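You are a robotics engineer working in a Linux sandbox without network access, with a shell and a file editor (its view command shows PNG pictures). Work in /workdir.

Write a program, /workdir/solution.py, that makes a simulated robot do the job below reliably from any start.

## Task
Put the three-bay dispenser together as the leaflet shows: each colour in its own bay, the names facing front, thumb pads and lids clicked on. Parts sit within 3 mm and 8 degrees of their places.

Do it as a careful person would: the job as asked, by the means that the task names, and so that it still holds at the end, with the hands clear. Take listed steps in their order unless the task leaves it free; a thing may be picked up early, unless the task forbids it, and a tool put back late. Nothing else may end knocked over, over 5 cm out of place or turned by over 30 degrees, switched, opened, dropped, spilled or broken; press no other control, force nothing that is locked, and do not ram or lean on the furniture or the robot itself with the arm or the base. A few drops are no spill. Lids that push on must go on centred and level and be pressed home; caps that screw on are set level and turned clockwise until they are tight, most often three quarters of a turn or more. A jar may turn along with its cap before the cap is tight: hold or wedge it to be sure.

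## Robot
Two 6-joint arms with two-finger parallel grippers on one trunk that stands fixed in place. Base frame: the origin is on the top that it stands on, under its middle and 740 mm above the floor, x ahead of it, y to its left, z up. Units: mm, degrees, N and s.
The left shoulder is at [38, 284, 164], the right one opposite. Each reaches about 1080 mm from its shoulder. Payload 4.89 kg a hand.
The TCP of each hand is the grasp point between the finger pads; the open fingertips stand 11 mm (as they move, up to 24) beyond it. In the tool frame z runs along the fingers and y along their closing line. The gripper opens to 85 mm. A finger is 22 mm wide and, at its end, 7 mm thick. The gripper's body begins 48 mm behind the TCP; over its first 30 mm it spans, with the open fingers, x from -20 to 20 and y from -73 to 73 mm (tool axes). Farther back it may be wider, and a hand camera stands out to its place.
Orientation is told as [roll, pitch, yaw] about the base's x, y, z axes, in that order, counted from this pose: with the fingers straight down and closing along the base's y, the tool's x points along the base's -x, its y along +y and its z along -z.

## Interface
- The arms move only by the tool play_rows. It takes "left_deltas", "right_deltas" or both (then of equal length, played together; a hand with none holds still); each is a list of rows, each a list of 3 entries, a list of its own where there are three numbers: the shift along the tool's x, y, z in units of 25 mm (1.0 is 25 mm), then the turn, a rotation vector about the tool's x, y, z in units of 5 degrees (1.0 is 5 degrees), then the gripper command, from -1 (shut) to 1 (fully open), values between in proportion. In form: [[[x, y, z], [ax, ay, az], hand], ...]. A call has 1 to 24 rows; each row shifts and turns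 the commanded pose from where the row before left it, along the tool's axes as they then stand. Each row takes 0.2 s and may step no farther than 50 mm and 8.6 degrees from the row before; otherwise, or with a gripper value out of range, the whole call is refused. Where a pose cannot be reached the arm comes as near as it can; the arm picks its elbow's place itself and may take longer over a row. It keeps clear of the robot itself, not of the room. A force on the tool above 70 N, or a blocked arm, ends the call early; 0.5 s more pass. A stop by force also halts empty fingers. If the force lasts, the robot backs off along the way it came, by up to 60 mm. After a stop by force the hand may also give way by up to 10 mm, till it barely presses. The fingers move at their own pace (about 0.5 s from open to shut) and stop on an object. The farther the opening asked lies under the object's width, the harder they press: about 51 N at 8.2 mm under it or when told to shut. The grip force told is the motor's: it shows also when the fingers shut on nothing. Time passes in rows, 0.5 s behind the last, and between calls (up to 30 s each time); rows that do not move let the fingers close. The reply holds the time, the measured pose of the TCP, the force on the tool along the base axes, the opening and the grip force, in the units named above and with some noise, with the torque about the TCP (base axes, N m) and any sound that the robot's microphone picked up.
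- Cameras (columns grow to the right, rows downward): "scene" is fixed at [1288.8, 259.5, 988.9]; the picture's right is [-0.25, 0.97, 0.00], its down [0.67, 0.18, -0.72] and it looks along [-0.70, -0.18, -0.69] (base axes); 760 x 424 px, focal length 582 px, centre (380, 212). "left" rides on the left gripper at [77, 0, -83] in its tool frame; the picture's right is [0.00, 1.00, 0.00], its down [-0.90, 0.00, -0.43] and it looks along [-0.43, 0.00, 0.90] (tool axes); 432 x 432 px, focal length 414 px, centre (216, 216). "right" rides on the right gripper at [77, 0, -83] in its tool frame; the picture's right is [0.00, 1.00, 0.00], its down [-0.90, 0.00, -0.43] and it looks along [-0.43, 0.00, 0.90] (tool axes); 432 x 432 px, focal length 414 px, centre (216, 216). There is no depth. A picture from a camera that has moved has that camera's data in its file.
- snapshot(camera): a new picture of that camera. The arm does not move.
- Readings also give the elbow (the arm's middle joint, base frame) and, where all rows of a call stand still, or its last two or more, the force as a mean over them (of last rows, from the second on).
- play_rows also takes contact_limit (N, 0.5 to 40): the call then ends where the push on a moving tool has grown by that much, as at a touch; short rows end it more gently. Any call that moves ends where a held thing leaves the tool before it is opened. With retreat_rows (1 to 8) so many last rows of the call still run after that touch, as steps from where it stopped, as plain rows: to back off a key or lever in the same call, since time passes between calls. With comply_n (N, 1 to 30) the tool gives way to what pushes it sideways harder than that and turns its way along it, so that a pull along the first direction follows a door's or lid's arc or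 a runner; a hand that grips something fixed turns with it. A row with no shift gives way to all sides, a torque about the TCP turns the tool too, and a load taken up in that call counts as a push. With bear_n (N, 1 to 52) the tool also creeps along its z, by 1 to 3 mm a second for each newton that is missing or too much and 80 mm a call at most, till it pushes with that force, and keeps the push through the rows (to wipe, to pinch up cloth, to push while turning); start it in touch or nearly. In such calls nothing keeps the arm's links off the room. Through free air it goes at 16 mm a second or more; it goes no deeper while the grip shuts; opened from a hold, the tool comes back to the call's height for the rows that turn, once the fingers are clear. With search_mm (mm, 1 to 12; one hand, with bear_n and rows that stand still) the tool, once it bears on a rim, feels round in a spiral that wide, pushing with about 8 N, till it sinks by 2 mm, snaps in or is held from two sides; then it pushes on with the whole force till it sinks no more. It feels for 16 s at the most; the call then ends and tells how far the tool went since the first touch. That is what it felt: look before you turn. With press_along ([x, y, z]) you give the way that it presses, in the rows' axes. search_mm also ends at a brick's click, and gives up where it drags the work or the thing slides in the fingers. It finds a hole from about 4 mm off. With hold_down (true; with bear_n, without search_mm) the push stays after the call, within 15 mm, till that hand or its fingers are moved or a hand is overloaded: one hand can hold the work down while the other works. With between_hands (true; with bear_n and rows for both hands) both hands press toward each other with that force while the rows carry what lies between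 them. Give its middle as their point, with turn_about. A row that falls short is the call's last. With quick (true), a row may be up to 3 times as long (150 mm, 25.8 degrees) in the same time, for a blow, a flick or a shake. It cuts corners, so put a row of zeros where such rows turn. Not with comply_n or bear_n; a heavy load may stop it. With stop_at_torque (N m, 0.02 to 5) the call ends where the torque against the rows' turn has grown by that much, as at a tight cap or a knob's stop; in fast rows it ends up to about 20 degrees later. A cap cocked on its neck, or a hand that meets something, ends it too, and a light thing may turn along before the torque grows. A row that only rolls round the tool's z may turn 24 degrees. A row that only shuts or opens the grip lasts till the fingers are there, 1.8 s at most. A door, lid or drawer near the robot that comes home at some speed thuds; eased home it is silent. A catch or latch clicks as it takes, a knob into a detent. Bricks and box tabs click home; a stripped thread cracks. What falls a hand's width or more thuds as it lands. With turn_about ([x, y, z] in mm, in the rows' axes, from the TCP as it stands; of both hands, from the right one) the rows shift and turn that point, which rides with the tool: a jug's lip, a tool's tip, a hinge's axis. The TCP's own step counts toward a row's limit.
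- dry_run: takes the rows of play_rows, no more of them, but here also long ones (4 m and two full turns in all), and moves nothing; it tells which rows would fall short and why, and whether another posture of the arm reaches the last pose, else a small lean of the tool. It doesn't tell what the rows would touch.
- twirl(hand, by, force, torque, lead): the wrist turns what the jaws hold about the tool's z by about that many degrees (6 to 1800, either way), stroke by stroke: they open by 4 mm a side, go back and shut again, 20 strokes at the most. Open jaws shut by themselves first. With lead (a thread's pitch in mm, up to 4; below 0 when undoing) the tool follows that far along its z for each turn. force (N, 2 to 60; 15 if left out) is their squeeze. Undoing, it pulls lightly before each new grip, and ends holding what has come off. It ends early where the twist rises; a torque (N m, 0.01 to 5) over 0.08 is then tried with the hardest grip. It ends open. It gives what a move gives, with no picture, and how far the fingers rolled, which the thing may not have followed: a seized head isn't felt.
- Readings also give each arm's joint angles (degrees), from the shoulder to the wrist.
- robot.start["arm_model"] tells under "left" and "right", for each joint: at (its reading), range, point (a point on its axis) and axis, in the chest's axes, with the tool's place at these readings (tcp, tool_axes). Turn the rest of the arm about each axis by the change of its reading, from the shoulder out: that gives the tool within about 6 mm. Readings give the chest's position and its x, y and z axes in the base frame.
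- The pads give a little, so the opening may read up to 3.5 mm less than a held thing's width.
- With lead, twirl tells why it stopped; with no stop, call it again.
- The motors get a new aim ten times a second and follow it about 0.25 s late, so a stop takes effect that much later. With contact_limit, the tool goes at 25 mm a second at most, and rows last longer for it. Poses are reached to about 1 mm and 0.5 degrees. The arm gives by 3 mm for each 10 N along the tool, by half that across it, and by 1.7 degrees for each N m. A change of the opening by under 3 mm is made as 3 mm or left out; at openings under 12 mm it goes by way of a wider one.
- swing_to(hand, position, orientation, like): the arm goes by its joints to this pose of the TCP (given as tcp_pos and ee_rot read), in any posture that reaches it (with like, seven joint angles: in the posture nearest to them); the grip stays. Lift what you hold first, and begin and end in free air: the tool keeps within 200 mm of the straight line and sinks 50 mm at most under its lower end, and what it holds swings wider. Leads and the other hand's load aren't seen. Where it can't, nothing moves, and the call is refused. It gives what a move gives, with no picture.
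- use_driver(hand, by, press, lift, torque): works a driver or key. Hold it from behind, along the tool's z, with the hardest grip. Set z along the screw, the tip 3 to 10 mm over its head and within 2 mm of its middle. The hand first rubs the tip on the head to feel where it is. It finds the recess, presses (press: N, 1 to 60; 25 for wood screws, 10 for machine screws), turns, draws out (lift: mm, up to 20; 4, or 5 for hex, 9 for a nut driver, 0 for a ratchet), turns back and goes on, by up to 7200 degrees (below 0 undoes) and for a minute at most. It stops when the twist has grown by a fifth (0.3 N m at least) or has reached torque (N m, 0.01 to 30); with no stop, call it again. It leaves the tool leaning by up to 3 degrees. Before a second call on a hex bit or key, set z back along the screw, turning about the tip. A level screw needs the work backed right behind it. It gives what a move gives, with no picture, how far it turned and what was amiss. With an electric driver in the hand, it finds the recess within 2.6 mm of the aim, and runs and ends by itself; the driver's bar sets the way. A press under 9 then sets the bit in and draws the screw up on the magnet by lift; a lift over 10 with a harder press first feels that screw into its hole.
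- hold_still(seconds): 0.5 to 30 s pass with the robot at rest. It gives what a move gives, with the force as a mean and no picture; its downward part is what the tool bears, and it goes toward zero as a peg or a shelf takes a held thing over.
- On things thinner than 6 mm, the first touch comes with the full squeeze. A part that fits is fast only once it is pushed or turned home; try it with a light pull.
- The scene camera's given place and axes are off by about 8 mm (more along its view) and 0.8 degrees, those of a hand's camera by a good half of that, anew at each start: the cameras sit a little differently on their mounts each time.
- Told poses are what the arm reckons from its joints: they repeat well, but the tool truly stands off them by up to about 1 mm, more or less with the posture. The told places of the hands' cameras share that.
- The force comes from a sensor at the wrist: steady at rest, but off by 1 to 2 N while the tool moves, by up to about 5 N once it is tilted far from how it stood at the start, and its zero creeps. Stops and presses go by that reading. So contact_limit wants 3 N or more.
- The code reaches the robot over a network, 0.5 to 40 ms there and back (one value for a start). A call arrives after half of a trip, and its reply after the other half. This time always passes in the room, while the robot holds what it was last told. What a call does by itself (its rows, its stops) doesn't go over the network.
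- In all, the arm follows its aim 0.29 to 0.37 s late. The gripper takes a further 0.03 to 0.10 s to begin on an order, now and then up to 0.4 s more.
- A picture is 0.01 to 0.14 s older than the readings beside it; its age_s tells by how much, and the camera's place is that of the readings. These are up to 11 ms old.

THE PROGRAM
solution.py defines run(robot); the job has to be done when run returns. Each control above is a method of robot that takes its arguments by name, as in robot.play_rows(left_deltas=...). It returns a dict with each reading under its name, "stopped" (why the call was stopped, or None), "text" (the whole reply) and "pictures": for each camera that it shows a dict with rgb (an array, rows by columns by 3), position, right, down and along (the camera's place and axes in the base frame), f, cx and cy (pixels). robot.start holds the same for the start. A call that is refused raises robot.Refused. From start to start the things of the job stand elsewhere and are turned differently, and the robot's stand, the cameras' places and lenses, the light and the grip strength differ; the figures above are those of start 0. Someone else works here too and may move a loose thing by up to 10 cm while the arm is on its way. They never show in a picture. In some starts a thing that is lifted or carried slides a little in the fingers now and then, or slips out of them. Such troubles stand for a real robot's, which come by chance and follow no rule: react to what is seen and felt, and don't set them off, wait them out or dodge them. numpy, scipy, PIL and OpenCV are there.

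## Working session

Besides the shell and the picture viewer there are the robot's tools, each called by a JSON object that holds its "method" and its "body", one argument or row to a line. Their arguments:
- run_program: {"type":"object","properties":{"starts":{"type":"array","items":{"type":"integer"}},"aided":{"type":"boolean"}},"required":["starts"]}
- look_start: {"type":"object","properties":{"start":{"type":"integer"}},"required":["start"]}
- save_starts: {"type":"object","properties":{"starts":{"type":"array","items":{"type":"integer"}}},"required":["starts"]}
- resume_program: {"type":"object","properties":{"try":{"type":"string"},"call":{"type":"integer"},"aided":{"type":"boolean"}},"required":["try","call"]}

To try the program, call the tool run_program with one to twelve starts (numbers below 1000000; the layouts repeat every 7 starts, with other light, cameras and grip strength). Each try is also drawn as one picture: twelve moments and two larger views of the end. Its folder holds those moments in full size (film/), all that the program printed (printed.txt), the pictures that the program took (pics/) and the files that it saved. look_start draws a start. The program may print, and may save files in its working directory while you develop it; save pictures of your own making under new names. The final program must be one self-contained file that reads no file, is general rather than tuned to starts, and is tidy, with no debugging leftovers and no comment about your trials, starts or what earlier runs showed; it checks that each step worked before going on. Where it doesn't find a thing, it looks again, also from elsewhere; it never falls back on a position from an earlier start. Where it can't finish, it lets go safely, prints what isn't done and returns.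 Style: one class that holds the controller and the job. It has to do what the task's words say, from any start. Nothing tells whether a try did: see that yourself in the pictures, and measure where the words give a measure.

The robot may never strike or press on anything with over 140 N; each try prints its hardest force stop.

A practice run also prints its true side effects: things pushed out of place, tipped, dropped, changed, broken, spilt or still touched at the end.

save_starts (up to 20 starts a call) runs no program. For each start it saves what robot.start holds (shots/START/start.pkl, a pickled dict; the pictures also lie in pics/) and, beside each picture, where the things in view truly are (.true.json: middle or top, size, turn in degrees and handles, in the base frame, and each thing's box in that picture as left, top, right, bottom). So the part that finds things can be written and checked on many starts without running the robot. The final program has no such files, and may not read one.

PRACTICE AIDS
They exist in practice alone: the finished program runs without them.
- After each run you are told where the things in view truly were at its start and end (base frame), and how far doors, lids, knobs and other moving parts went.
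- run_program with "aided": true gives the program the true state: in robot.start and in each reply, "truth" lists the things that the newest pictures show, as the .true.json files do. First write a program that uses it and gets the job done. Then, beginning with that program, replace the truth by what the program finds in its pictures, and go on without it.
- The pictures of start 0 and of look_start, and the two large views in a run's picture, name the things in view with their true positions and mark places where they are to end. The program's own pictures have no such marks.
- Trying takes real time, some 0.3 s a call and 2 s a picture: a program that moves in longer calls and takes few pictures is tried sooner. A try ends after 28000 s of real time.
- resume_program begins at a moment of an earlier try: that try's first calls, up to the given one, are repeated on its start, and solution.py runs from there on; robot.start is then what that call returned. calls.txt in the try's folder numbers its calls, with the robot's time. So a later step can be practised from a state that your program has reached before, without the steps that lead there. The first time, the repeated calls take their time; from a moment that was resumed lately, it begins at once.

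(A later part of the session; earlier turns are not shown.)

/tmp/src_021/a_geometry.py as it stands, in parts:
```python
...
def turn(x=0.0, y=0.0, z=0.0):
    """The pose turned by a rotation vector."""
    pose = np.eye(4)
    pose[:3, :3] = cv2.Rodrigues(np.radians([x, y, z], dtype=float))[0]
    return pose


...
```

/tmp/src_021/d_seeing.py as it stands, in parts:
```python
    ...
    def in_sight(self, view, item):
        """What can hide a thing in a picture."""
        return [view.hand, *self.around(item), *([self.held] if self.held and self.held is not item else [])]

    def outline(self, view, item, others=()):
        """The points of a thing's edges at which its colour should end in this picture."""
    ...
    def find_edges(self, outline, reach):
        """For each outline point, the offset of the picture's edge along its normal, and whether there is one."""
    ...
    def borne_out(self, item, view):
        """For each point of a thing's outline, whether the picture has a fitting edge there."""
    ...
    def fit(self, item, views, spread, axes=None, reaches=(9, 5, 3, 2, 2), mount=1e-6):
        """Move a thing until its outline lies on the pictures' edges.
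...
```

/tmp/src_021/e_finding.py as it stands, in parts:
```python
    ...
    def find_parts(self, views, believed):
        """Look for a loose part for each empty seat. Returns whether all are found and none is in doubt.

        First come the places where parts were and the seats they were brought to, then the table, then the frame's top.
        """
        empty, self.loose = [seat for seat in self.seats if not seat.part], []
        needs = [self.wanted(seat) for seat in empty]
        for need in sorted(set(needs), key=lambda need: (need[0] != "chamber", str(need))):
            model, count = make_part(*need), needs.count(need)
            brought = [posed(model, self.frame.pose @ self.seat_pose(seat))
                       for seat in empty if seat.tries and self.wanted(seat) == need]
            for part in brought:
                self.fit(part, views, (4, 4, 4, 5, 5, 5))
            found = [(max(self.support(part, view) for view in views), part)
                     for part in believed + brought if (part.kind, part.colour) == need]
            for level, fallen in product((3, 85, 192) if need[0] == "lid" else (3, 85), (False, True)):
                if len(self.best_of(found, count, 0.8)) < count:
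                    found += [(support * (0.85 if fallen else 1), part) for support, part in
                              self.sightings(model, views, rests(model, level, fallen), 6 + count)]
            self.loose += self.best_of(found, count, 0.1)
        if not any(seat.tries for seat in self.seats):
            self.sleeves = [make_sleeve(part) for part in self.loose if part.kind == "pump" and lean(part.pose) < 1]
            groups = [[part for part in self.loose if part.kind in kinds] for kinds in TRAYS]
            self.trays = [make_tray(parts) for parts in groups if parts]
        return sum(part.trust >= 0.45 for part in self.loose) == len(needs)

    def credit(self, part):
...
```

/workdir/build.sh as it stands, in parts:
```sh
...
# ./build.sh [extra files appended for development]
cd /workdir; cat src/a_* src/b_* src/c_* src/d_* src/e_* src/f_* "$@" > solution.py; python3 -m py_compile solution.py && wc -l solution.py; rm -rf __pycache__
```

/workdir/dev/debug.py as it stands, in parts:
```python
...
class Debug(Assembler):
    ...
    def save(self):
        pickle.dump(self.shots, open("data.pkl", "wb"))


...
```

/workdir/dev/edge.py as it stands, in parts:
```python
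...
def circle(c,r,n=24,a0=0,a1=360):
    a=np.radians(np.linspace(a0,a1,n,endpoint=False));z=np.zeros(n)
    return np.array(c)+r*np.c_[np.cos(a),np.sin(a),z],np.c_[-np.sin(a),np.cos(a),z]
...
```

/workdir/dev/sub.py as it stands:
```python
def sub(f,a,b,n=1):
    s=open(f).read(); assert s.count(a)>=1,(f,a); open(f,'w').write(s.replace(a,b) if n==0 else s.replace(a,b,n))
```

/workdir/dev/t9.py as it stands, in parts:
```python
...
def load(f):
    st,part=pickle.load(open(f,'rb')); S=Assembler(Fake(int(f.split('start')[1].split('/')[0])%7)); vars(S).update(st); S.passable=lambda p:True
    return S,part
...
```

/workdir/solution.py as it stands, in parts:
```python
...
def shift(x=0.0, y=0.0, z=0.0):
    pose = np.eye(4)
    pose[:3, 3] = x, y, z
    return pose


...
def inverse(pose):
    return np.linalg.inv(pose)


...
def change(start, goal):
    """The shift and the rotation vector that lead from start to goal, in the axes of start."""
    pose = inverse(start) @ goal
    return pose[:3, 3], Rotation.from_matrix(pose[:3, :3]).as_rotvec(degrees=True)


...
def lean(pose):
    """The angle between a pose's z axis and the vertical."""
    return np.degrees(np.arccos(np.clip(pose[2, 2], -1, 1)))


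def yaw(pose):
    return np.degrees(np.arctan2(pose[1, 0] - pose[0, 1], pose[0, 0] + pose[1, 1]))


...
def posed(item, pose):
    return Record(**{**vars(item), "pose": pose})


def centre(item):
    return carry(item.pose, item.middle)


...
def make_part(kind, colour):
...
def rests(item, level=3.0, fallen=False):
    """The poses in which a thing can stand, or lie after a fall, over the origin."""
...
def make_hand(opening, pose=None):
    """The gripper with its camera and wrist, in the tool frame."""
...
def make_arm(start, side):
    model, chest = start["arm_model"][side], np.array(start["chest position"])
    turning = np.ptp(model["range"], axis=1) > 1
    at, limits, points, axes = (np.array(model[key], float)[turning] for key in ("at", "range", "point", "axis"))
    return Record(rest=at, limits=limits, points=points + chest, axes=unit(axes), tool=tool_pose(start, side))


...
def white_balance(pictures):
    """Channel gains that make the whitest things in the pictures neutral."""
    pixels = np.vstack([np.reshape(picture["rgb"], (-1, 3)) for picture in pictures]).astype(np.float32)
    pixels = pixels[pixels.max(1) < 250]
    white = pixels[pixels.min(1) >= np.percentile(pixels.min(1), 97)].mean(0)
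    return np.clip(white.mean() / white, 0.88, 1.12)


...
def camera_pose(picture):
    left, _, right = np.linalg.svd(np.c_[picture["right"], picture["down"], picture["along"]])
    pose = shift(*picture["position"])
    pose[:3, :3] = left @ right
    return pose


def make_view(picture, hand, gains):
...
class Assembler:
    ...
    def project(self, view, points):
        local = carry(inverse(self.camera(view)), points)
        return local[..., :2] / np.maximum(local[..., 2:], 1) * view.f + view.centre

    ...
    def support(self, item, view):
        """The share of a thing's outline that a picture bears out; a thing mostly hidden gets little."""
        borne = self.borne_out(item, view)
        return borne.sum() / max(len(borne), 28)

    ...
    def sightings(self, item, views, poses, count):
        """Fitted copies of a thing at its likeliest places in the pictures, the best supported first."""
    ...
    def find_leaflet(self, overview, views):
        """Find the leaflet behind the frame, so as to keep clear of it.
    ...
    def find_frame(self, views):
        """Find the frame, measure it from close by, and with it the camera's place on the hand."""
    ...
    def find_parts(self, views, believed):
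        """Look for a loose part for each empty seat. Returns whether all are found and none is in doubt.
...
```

```bash
cd /workdir && python3 - <<'E'
import glob,json,os
from PIL import Image,ImageDraw
rows=[('024_start47','489',3,1),('024_start47','302',3,1),('024_start39','298',3,1),('024_start39','322',3,1),('024_start40','287',3,1),('024_start41','204',3,1)]
W=250
im=Image.new('RGB',(W*5,W*len(rows)))
for r,(run,n,b,a) in enumerate(rows):
    fs=sorted(glob.glob(f'runs/{run}/pics/*_right.png'))
    i=[os.path.basename(f)[:3] for f in fs].index(n)
    for c,f in enumerate(fs[i-b:i+a+1]):
        t=Image.open(f).convert('RGB').resize((W,W)); ImageDraw.Draw(t).text((3,3),run[4:]+' '+os.path.basename(f)[:3],fill=(255,0,0))
        im.paste(t,(c*W,r*W))
im.save('/tmp/m.png')
E
awk '{printf "%s:%s:%s ", $1,int($2),substr($4,1,4)}' runs/024_start47/calls.txt | tr ' ' '\n' | sed -n 440,480p | tr '\n' ' '
```

```text
440:509:dry_ 441:513:play 442:514:play 443:514:snap 444:516:play 445:517:play 446:517:dry_ 447:520:play 448:522:play 449:522:snap 450:523:play 451:524:play 452:525:play 453:528:play 454:529:play 455:530:play 456:531:play 457:532:play 458:532:dry_ 459:534:play 460:534:dry_ 461:538:play 462:539:play 463:539:snap 464:539:dry_ 465:541:play 466:542:play 467:542:snap 468:542:dry_ 469:544:play 470:545:play 471:545:snap 472:546:dry_ 473:548:play 474:549:play 475:549:snap 476:550:dry_ 477:553:play 478:554:play 479:554:snap 480:556:dry_ 
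```

View /tmp/m.png

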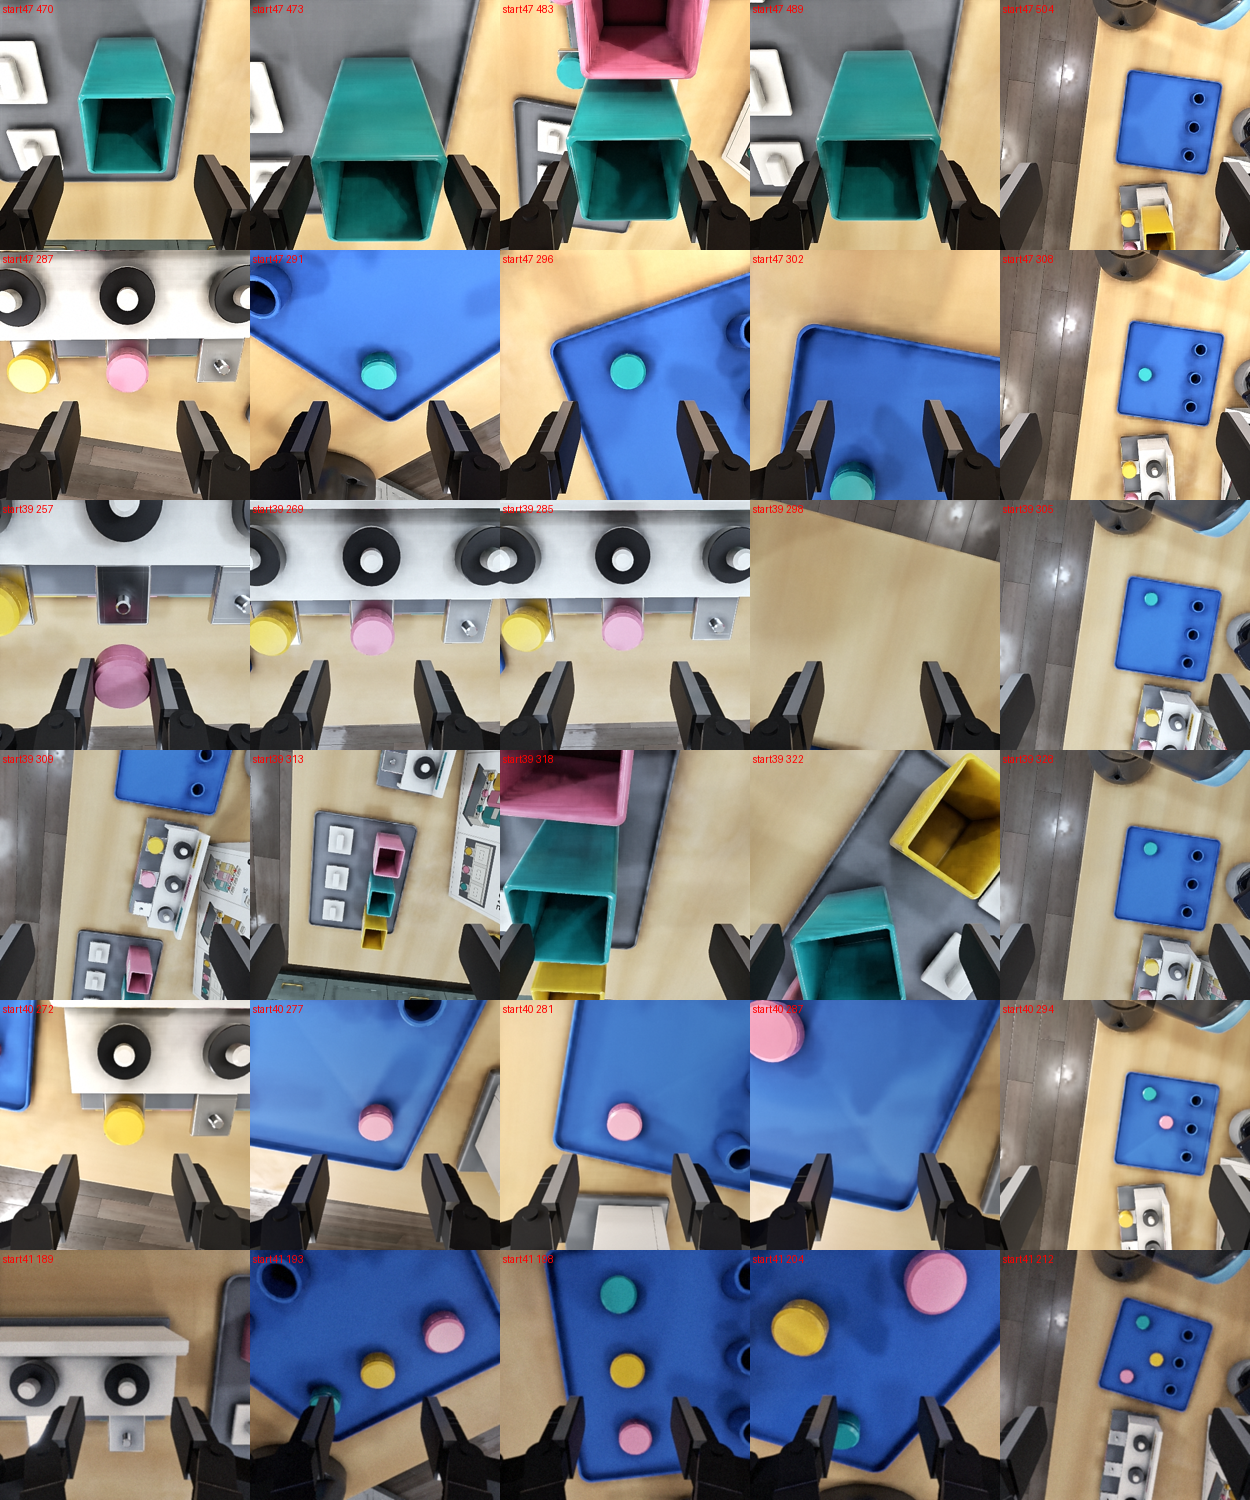

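```bash
cd /workdir && cat > dev/t12.py <<'E'
import sys,glob,json,pickle,numpy as np
from PIL import Image
sys.dont_write_bytecode=True
exec(open('solution.py').read())
start=pickle.load(open(sorted(glob.glob('shots/*/start.pkl'))[0],'rb'))
def pic(run,n):
    p=json.load(open(f'runs/{run}/pics/{n}_right.json')); p['rgb']=np.array(Image.open(f'runs/{run}/pics/{n}_right.png').convert('RGB')); return p
run='024_start39'
names=[f[-13:-10] for f in sorted(glob.glob(f'runs/{run}/pics/*_right.png'))]
A=Assembler(Record(start=start,Refused=Exception))
first=None
for n in ('006','305','328'):
    i=names.index(n); ps=[pic(run,k) for k in names[i:i+3]]
    first=first if first is not None else white_balance(ps)
    views=[make_view(p,make_hand(85,camera_pose(p)@inverse(A.mount)),first) for p in ps]
    m=make_part('pad','teal')
    print(n,first.round(2),[(round(s,2),centre(p).round().astype(int).tolist()) for s,p in A.sightings(m,views,rests(m,3),7)[:5]])
    print('   fallen',[(round(s,2),centre(p).round().astype(int).tolist()) for s,p in A.sightings(m,views,rests(m,3,True),7)[:3]])
    print('   high',[(round(s,2),centre(p).round().astype(int).tolist()) for s,p in A.sightings(m,views,rests(m,85),7)[:3]])
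    v=views[0]; t=posed(m,shift(138,-203,4)); px=A.project(v,centre(t)).round().astype(int)
    for d in (0,22):
        rgb=(v.picture['rgb'][px[1]+d-2:px[1]+d+3,px[0]-2:px[0]+3].mean((0,1))/255*first/first.min()).astype(np.float32)
        print('   hsv',cv2.cvtColor(rgb[None,None],cv2.COLOR_RGB2HSV)[0,0].round(2),'map %.2f'%v.maps['teal'][px[1]+d,px[0]],end='')
    print()
E
python3 dev/t12.py 2>&1 | sed 's/np.float64//g'
```

```text
006 [1.03 1.   0.98] [((1.0), [145, -203, 12]), ((0.63), [616, 340, 11]), ((0.61), [-71, -236, 11]), ((0.58), [222, 184, 11]), ((0.53), [-124, -239, 11])]
   fallen [((1.0), [146, -203, 20]), ((1.0), [145, -203, 20]), ((1.0), [145, -203, 20])]
   high [((0.67), [300, 264, 94]), ((0.55), [151, -206, 93]), ((0.53), [563, 314, 93])]
   hsv [183.12   0.66   0.85] map 1.16   hsv [217.24   0.7    0.83] map 0.30
305 [1.03 1.   0.98] [((1.0), [145, -204, 11]), ((0.58), [-71, -236, 11]), ((0.58), [221, 182, 11]), ((0.58), [616, 341, 11]), ((0.53), [-125, -238, 11])]
   fallen [((1.0), [145, -205, 20]), ((1.0), [146, -204, 20]), ((1.0), [146, -203, 20])]
   high [((0.69), [301, 264, 93]), ((0.58), [581, 298, 93]), ((0.58), [563, 314, 93])]
   hsv [183.19   0.66   0.85] map 1.16   hsv [216.31   0.69   0.86] map 0.32
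328 [1.03 1.   0.98] [((1.0), [145, -203, 11]), ((0.63), [593, 313, 12]), ((0.61), [-72, -236, 11]), ((0.61), [221, 181, 11]), ((0.53), [549, 352, 11])]
   fallen [((1.0), [146, -204, 20]), ((1.0), [146, -203, 20]), ((1.0), [145, -203, 20])]
   high [((0.64), [301, 264, 93]), ((0.58), [151, -206, 93]), ((0.5), [564, 277, 93])]
   hsv [183.36   0.67   0.79] map 1.12   hsv [216.23   0.7    0.78] map 0.32
```

```bash
cd /workdir && cat > dev/t13.py <<'E'
import sys,glob,json,pickle,numpy as np
from PIL import Image
sys.dont_write_bytecode=True
exec(open('solution.py').read())
np.set_printoptions(suppress=True,precision=1,legacy='1.25')
start=pickle.load(open(sorted(glob.glob('shots/*/start.pkl'))[0],'rb'))
run='024_start39'
def pic(n,cam='right'):
    p=json.load(open(f'runs/{run}/pics/{n}_{cam}.json')); p['rgb']=np.array(Image.open(f'runs/{run}/pics/{n}_{cam}.png').convert('RGB')); return p
names=[f[-13:-10] for f in sorted(glob.glob(f'runs/{run}/pics/*_right.png'))]
print(names[:10],[f[-13:] for f in sorted(glob.glob(f'runs/{run}/pics/*_scene.png'))],names[names.index('285'):names.index('328')+9])
for n in ('298','318','322'):
    p=pic(n); print(n,'aim',np.array(p['position'])+212*np.array(p['along']))
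A=Assembler(Record(start=start,Refused=Exception))
p0=pic('000'); 
ps=[pic(k) for k in names[1:8]]
A.gains=white_balance(ps[:3])
mk=lambda p:make_view(p,make_hand(85,camera_pose(p)@inverse(A.mount)),A.gains)
views=[mk(p) for p in ps[:3]]; close=iter(mk(p) for p in ps[3:])
A.look_closely=lambda *a:next(close)
print('frame',A.find_frame(views),centre(A.frame),yaw(A.frame.pose),change(np.eye(4),A.mount_error))
sc=pic(sorted(glob.glob(f'runs/{run}/pics/*_scene.png'))[-1][-13:-10],'scene')
A.find_leaflet(make_view(sc,views[0].hand,white_balance([sc])),views); print('leaflet',A.leaflet and centre(A.leaflet))
print(A.find_parts(views,[]))
for p in A.loose:
    if p.kind=='pad': print(p.kind,p.colour,round(p.trust,2),centre(p),round(lean(p.pose)))
m=make_part('pad','teal')
for v in views:
    print([(round(A.support(c,v),2),centre(c).round().tolist()) for c in v.found[('pad','teal',rests(m,3)[0].tobytes())]][:4])
E
python3 dev/t13.py
```

```text
['000', '006', '011', '015', '020', '025', '031', '036', '041', '046'] ['000_scene.png', '002_scene.png'] ['285', '298', '305', '309', '313', '318', '322', '328', '333', '337', '341', '345', '351', '357', '366', '383']
298 aim [ -77.  -237.1   11.3]
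318 aim [549.3 334.8  18.4]
322 aim [558.8 326.5  21. ]
frame True [311.6  71.7  55.7] 44.19290297262178 (array([-0.5, -1.1,  3.4]), array([ 0.2,  0.6, -0.3]))
leaflet [255.8 290.6 132.2]
True
pad pink 1.0 [ 231.4 -110.4   11.5] 0
pad teal 0.63 [ -77.6 -237.2   11.5] 0
pad yellow 1.0 [ 184.8 -156.6   11.5] 0
[(0.25, [139.0, -203.0, 11.0]), (0.63, [-78.0, -237.0, 11.0]), (0.69, [-85.0, -236.0, 11.0])]
[(0.0, [216.0, 180.0, 12.0]), (0.21, [579.0, 319.0, 11.0]), (0.46, [566.0, 290.0, 11.0]), (0.46, [558.0, 281.0, 12.0])]
[(0.0, [276.0, 297.0, 12.0]), (0.5, [609.0, 343.0, 12.0]), (0.37, [549.0, 327.0, 11.0]), (0.45, [542.0, 311.0, 12.0])]
```

```bash
cd /workdir && cat >> dev/t13.py <<'E'
print('----')
v=views[0]; c=v.found[('pad','teal',rests(m,3)[0].tobytes())][0]
print([(p.kind,centre(p).round().tolist()) for p in A.loose if p.kind!='pad'])
print('outline alone',len(A.outline(v,c).points),'with others',len(A.outline(v,c,A.in_sight(v,c)).points),'borne',A.borne_out(c,v).sum())
o=A.outline(v,c,A.in_sight(v,c)); off,fo=A.find_edges(o,2.5); print(off,fo.astype(int))
for it in A.in_sight(v,c):
    n=len(A.outline(v,c,[it]).points)
    if n<len(A.outline(v,c).points): print('hidden by',it.kind,centre(it),n)
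E
python3 dev/t13.py | sed -n '/----/,$p'
```

```text
----
[('chamber', [490.0, 229.0, 53.0]), ('chamber', [154.0, -231.0, 53.0]), ('chamber', [627.0, 373.0, 57.0]), ('lid', [562.0, 159.0, 16.0]), ('lid', [688.0, 287.0, 16.0]), ('lid', [625.0, 222.0, 15.0]), ('pump', [65.0, -128.0, 36.0]), ('pump', [157.0, -36.0, 36.0]), ('pump', [111.0, -82.0, 36.0])]
outline alone 38 with others 7 borne 7
[-0.2  0.1  0.1 -0.  -0.1 -0.   0. ] [1 1 1 1 1 1 1]
hidden by chamber [ 154.2 -230.9   53. ] 7
```

```bash
cd /workdir && cat >> dev/t13.py <<'E'
print('====')
print([(p.kind[:2],p.colour and p.colour[0],round(p.trust,2)) for p in A.loose])
i=names.index('328'); vs=[mk(pic(k)) for k in names[i:i+4]]
for n in (3,4):
    A.sleeves=[]; A.find_parts(vs[:n],[])
    print(n,[(p.kind[:2],p.colour[0],round(p.trust,2),centre(p)[:2].round().tolist()) for p in A.loose if p.colour=='teal' or p.kind=='chamber'])
E
python3 dev/t13.py | sed -n '/====/,$p'
python3 - <<'E'
import glob,re,numpy as np
first={'true':[], 'false':[]}; later={'true':[], 'false':[]}; mins=[]
for f in sorted(glob.glob('/workdir/runs/016_*/log.txt')+glob.glob('/workdir/runs/019_*/log.txt')+glob.glob('/workdir/runs/020_*/log.txt')):
    started=False; cur=[]
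    for l in open(f):
        if '=====' in l and not started: started=True; mins.append(min(cur) if cur else None)
        if ' parts ' in l: cur=[]
        m=re.search(r'#\d+     (pump|pad|chamber|lid) \w+ (\d\.\d\d) .* err \[([^\]]*)\]',l)
        if m:
            e=np.linalg.norm(np.array(m.group(3).split(),float)); t=float(m.group(2)); cur.append(t)
            if not started: first['true' if e<25 else 'false'].append(t)
print({k:(len(v),np.percentile(v,[0,1,5,50,100]).round(2).tolist()) for k,v in first.items() if v})
print(sorted(m for m in mins if m))
E
```

```text
====
[('ch', 'p', 0.92), ('ch', 't', 0.76), ('ch', 'y', 0.78), ('li', None, 1.0), ('li', None, 1.0), ('li', None, 1.0), ('pa', 'p', 1.0), ('pa', 't', 0.63), ('pa', 'y', 1.0), ('pu', None, 1.0), ('pu', None, 1.0), ('pu', None, 1.0)]
3 [('ch', 'p', 0.91, [490.0, 229.0]), ('ch', 't', 0.92, [540.0, 291.0]), ('ch', 'y', 1.0, [616.0, 356.0]), ('pa', 't', 1.0, [139.0, -203.0])]
4 [('ch', 'p', 0.91, [490.0, 229.0]), ('ch', 't', 0.92, [540.0, 291.0]), ('ch', 'y', 1.0, [616.0, 356.0]), ('pa', 't', 1.0, [139.0, -203.0])]
{'true': (432, [0.62, 0.84, 0.91, 1.0, 1.0])}
[0.62, 0.67, 0.83, 0.85, 0.85, 0.86, 0.86, 0.86, 0.89, 0.9, 0.9, 0.9, 0.91, 0.92, 0.93, 0.93, 0.96, 0.96, 0.97, 0.97, 0.98, 0.98, 0.98, 0.99, 0.99, 0.99, 0.99, 0.99, 0.99, 0.99, 1.0, 1.0, 1.0, 1.0, 1.0, 1.0]
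```

```bash
cd /workdir && python3 - <<'E'
exec(open('dev/sub.py').read())
sub('src/e_finding.py','''        return sum(part.trust >= 0.45 for part in self.loose) == len(needs)
''','''        enough = np.interp(len(views), (3, 7), (0.8, 0.45))
        return sum(part.trust >= enough for part in self.loose) == len(needs)
''')
sub('src/e_finding.py','''        First come the places where parts were and the seats they were brought to, then the table, then the frame's top.
''','''        First come the places where parts were and the seats they were brought to, then the table, then the frame's top.
        The fewer the pictures, the clearer each sighting has to be.
''')
E
./build.sh && awk 'length>120' solution.py; diff /tmp/solution_021.py solution.py
python3 - <<'E'
s=open('/workdir/dev/t13.py').read()
s=s[:s.index("print(A.find_parts(views,[]))")]+'''
print('====')
for vs in (views, views+[mk(pic('341'))]):
    A.sleeves=[]; ok=A.find_parts(vs,[])
    print(len(vs),ok,[(p.kind[:2],p.colour[0],round(p.trust,2),centre(p)[:2].round().tolist()) for p in A.loose if p.colour=='teal' or p.kind=='chamber'])
'''
open('/workdir/dev/t14.py','w').write(s)
E
python3 dev/t14.py | sed -n '/====/,$p'; cp solution.py /tmp/solution_025.py
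```

```text
1438 solution.py
1021a1022
>         The fewer the pictures, the clearer each sighting has to be.
1042c1043,1044
<         return sum(part.trust >= 0.45 for part in self.loose) == len(needs)
---
>         enough = np.interp(len(views), (3, 7), (0.8, 0.45))
>         return sum(part.trust >= enough for part in self.loose) == len(needs)
====
3 False [('ch', 'p', 0.92, [490.0, 229.0]), ('ch', 't', 0.76, [154.0, -231.0]), ('ch', 'y', 0.78, [627.0, 373.0]), ('pa', 't', 0.63, [-78.0, -237.0])]
4 False [('ch', 'p', 0.92, [490.0, 229.0]), ('ch', 't', 0.76, [154.0, -231.0]), ('ch', 'y', 0.78, [627.0, 373.0]), ('pa', 't', 0.63, [-78.0, -237.0])]
```

```bash
cd /workdir && cat >> dev/t14.py <<'E'
print('++++')
m=make_part('chamber','teal'); A.loose=[p for p in A.loose if p.kind=='chamber' and p.colour=='pink']; A.sleeves=[]
true=posed(m,shift(552,291,4)@turn(z=45))
tiles=[]
for v in vs:
    cs=v.found[('chamber','teal',rests(m,3)[0].tobytes())]
    t=posed(m,true.pose); A.fit(t,[v],(3,3,0,0,0,3),reaches=(4,2,2))
    print([(round(float(A.sightings(m,[Record(**{**vars(v),'found':{('chamber','teal',rests(m,3)[0].tobytes()):[c]}})],rests(m,3),7)[0][0]),2),centre(c)[:2].round().astype(int).tolist(),round(yaw(c.pose))) for c in cs][:5],'true %.2f'%A.support(t,v),len(A.borne_out(t,v)),len(A.outline(v,t).points))
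    im=v.picture['rgb'].copy()
    best=max(cs,key=lambda c:A.support(c,v)) if cs else None
    for c,col in ((t,(255,255,255)),(best,(255,0,0))):
        if c:
            o=A.outline(v,c,A.in_sight(v,c))
            for p,b in zip(o.pixels,A.borne_out(c,v)): cv2.circle(im,tuple(p.round().astype(int)),1,col if b else (0,0,0),-1)
    tiles.append(im)
Image.fromarray(np.hstack([tiles[0],tiles[2],tiles[3]])).save('/tmp/m.png')
E
python3 dev/t14.py | sed -n '/++++/,$p'
```

```text
++++
[(0.76, [154, -231], 136), (0.4, [153, -229], 62), (0.65, [174, -211], 135), (0.42, [140, -182], 55), (0.3, [-82, -258], 60)] true 0.00 0 0
[(0.21, [569, 322], 76), (0.23, [568, 320], 151), (0.16, [571, 326], 158), (0.53, [557, 298], 46), (0.47, [548, 287], 46)] true 0.94 36 67
[(0.76, [554, 292], 46), (0.54, [556, 297], 141), (0.44, [558, 303], 46), (0.46, [570, 321], 132), (0.41, [554, 302], 153)] true 0.76 96 116
[(0.2, [118, -192], 0), (0.27, [118, -191], 93), (0.25, [115, -192], 165), (0.23, [121, -202], 45), (0.23, [118, -205], 135)] true 0.00 0 0
```

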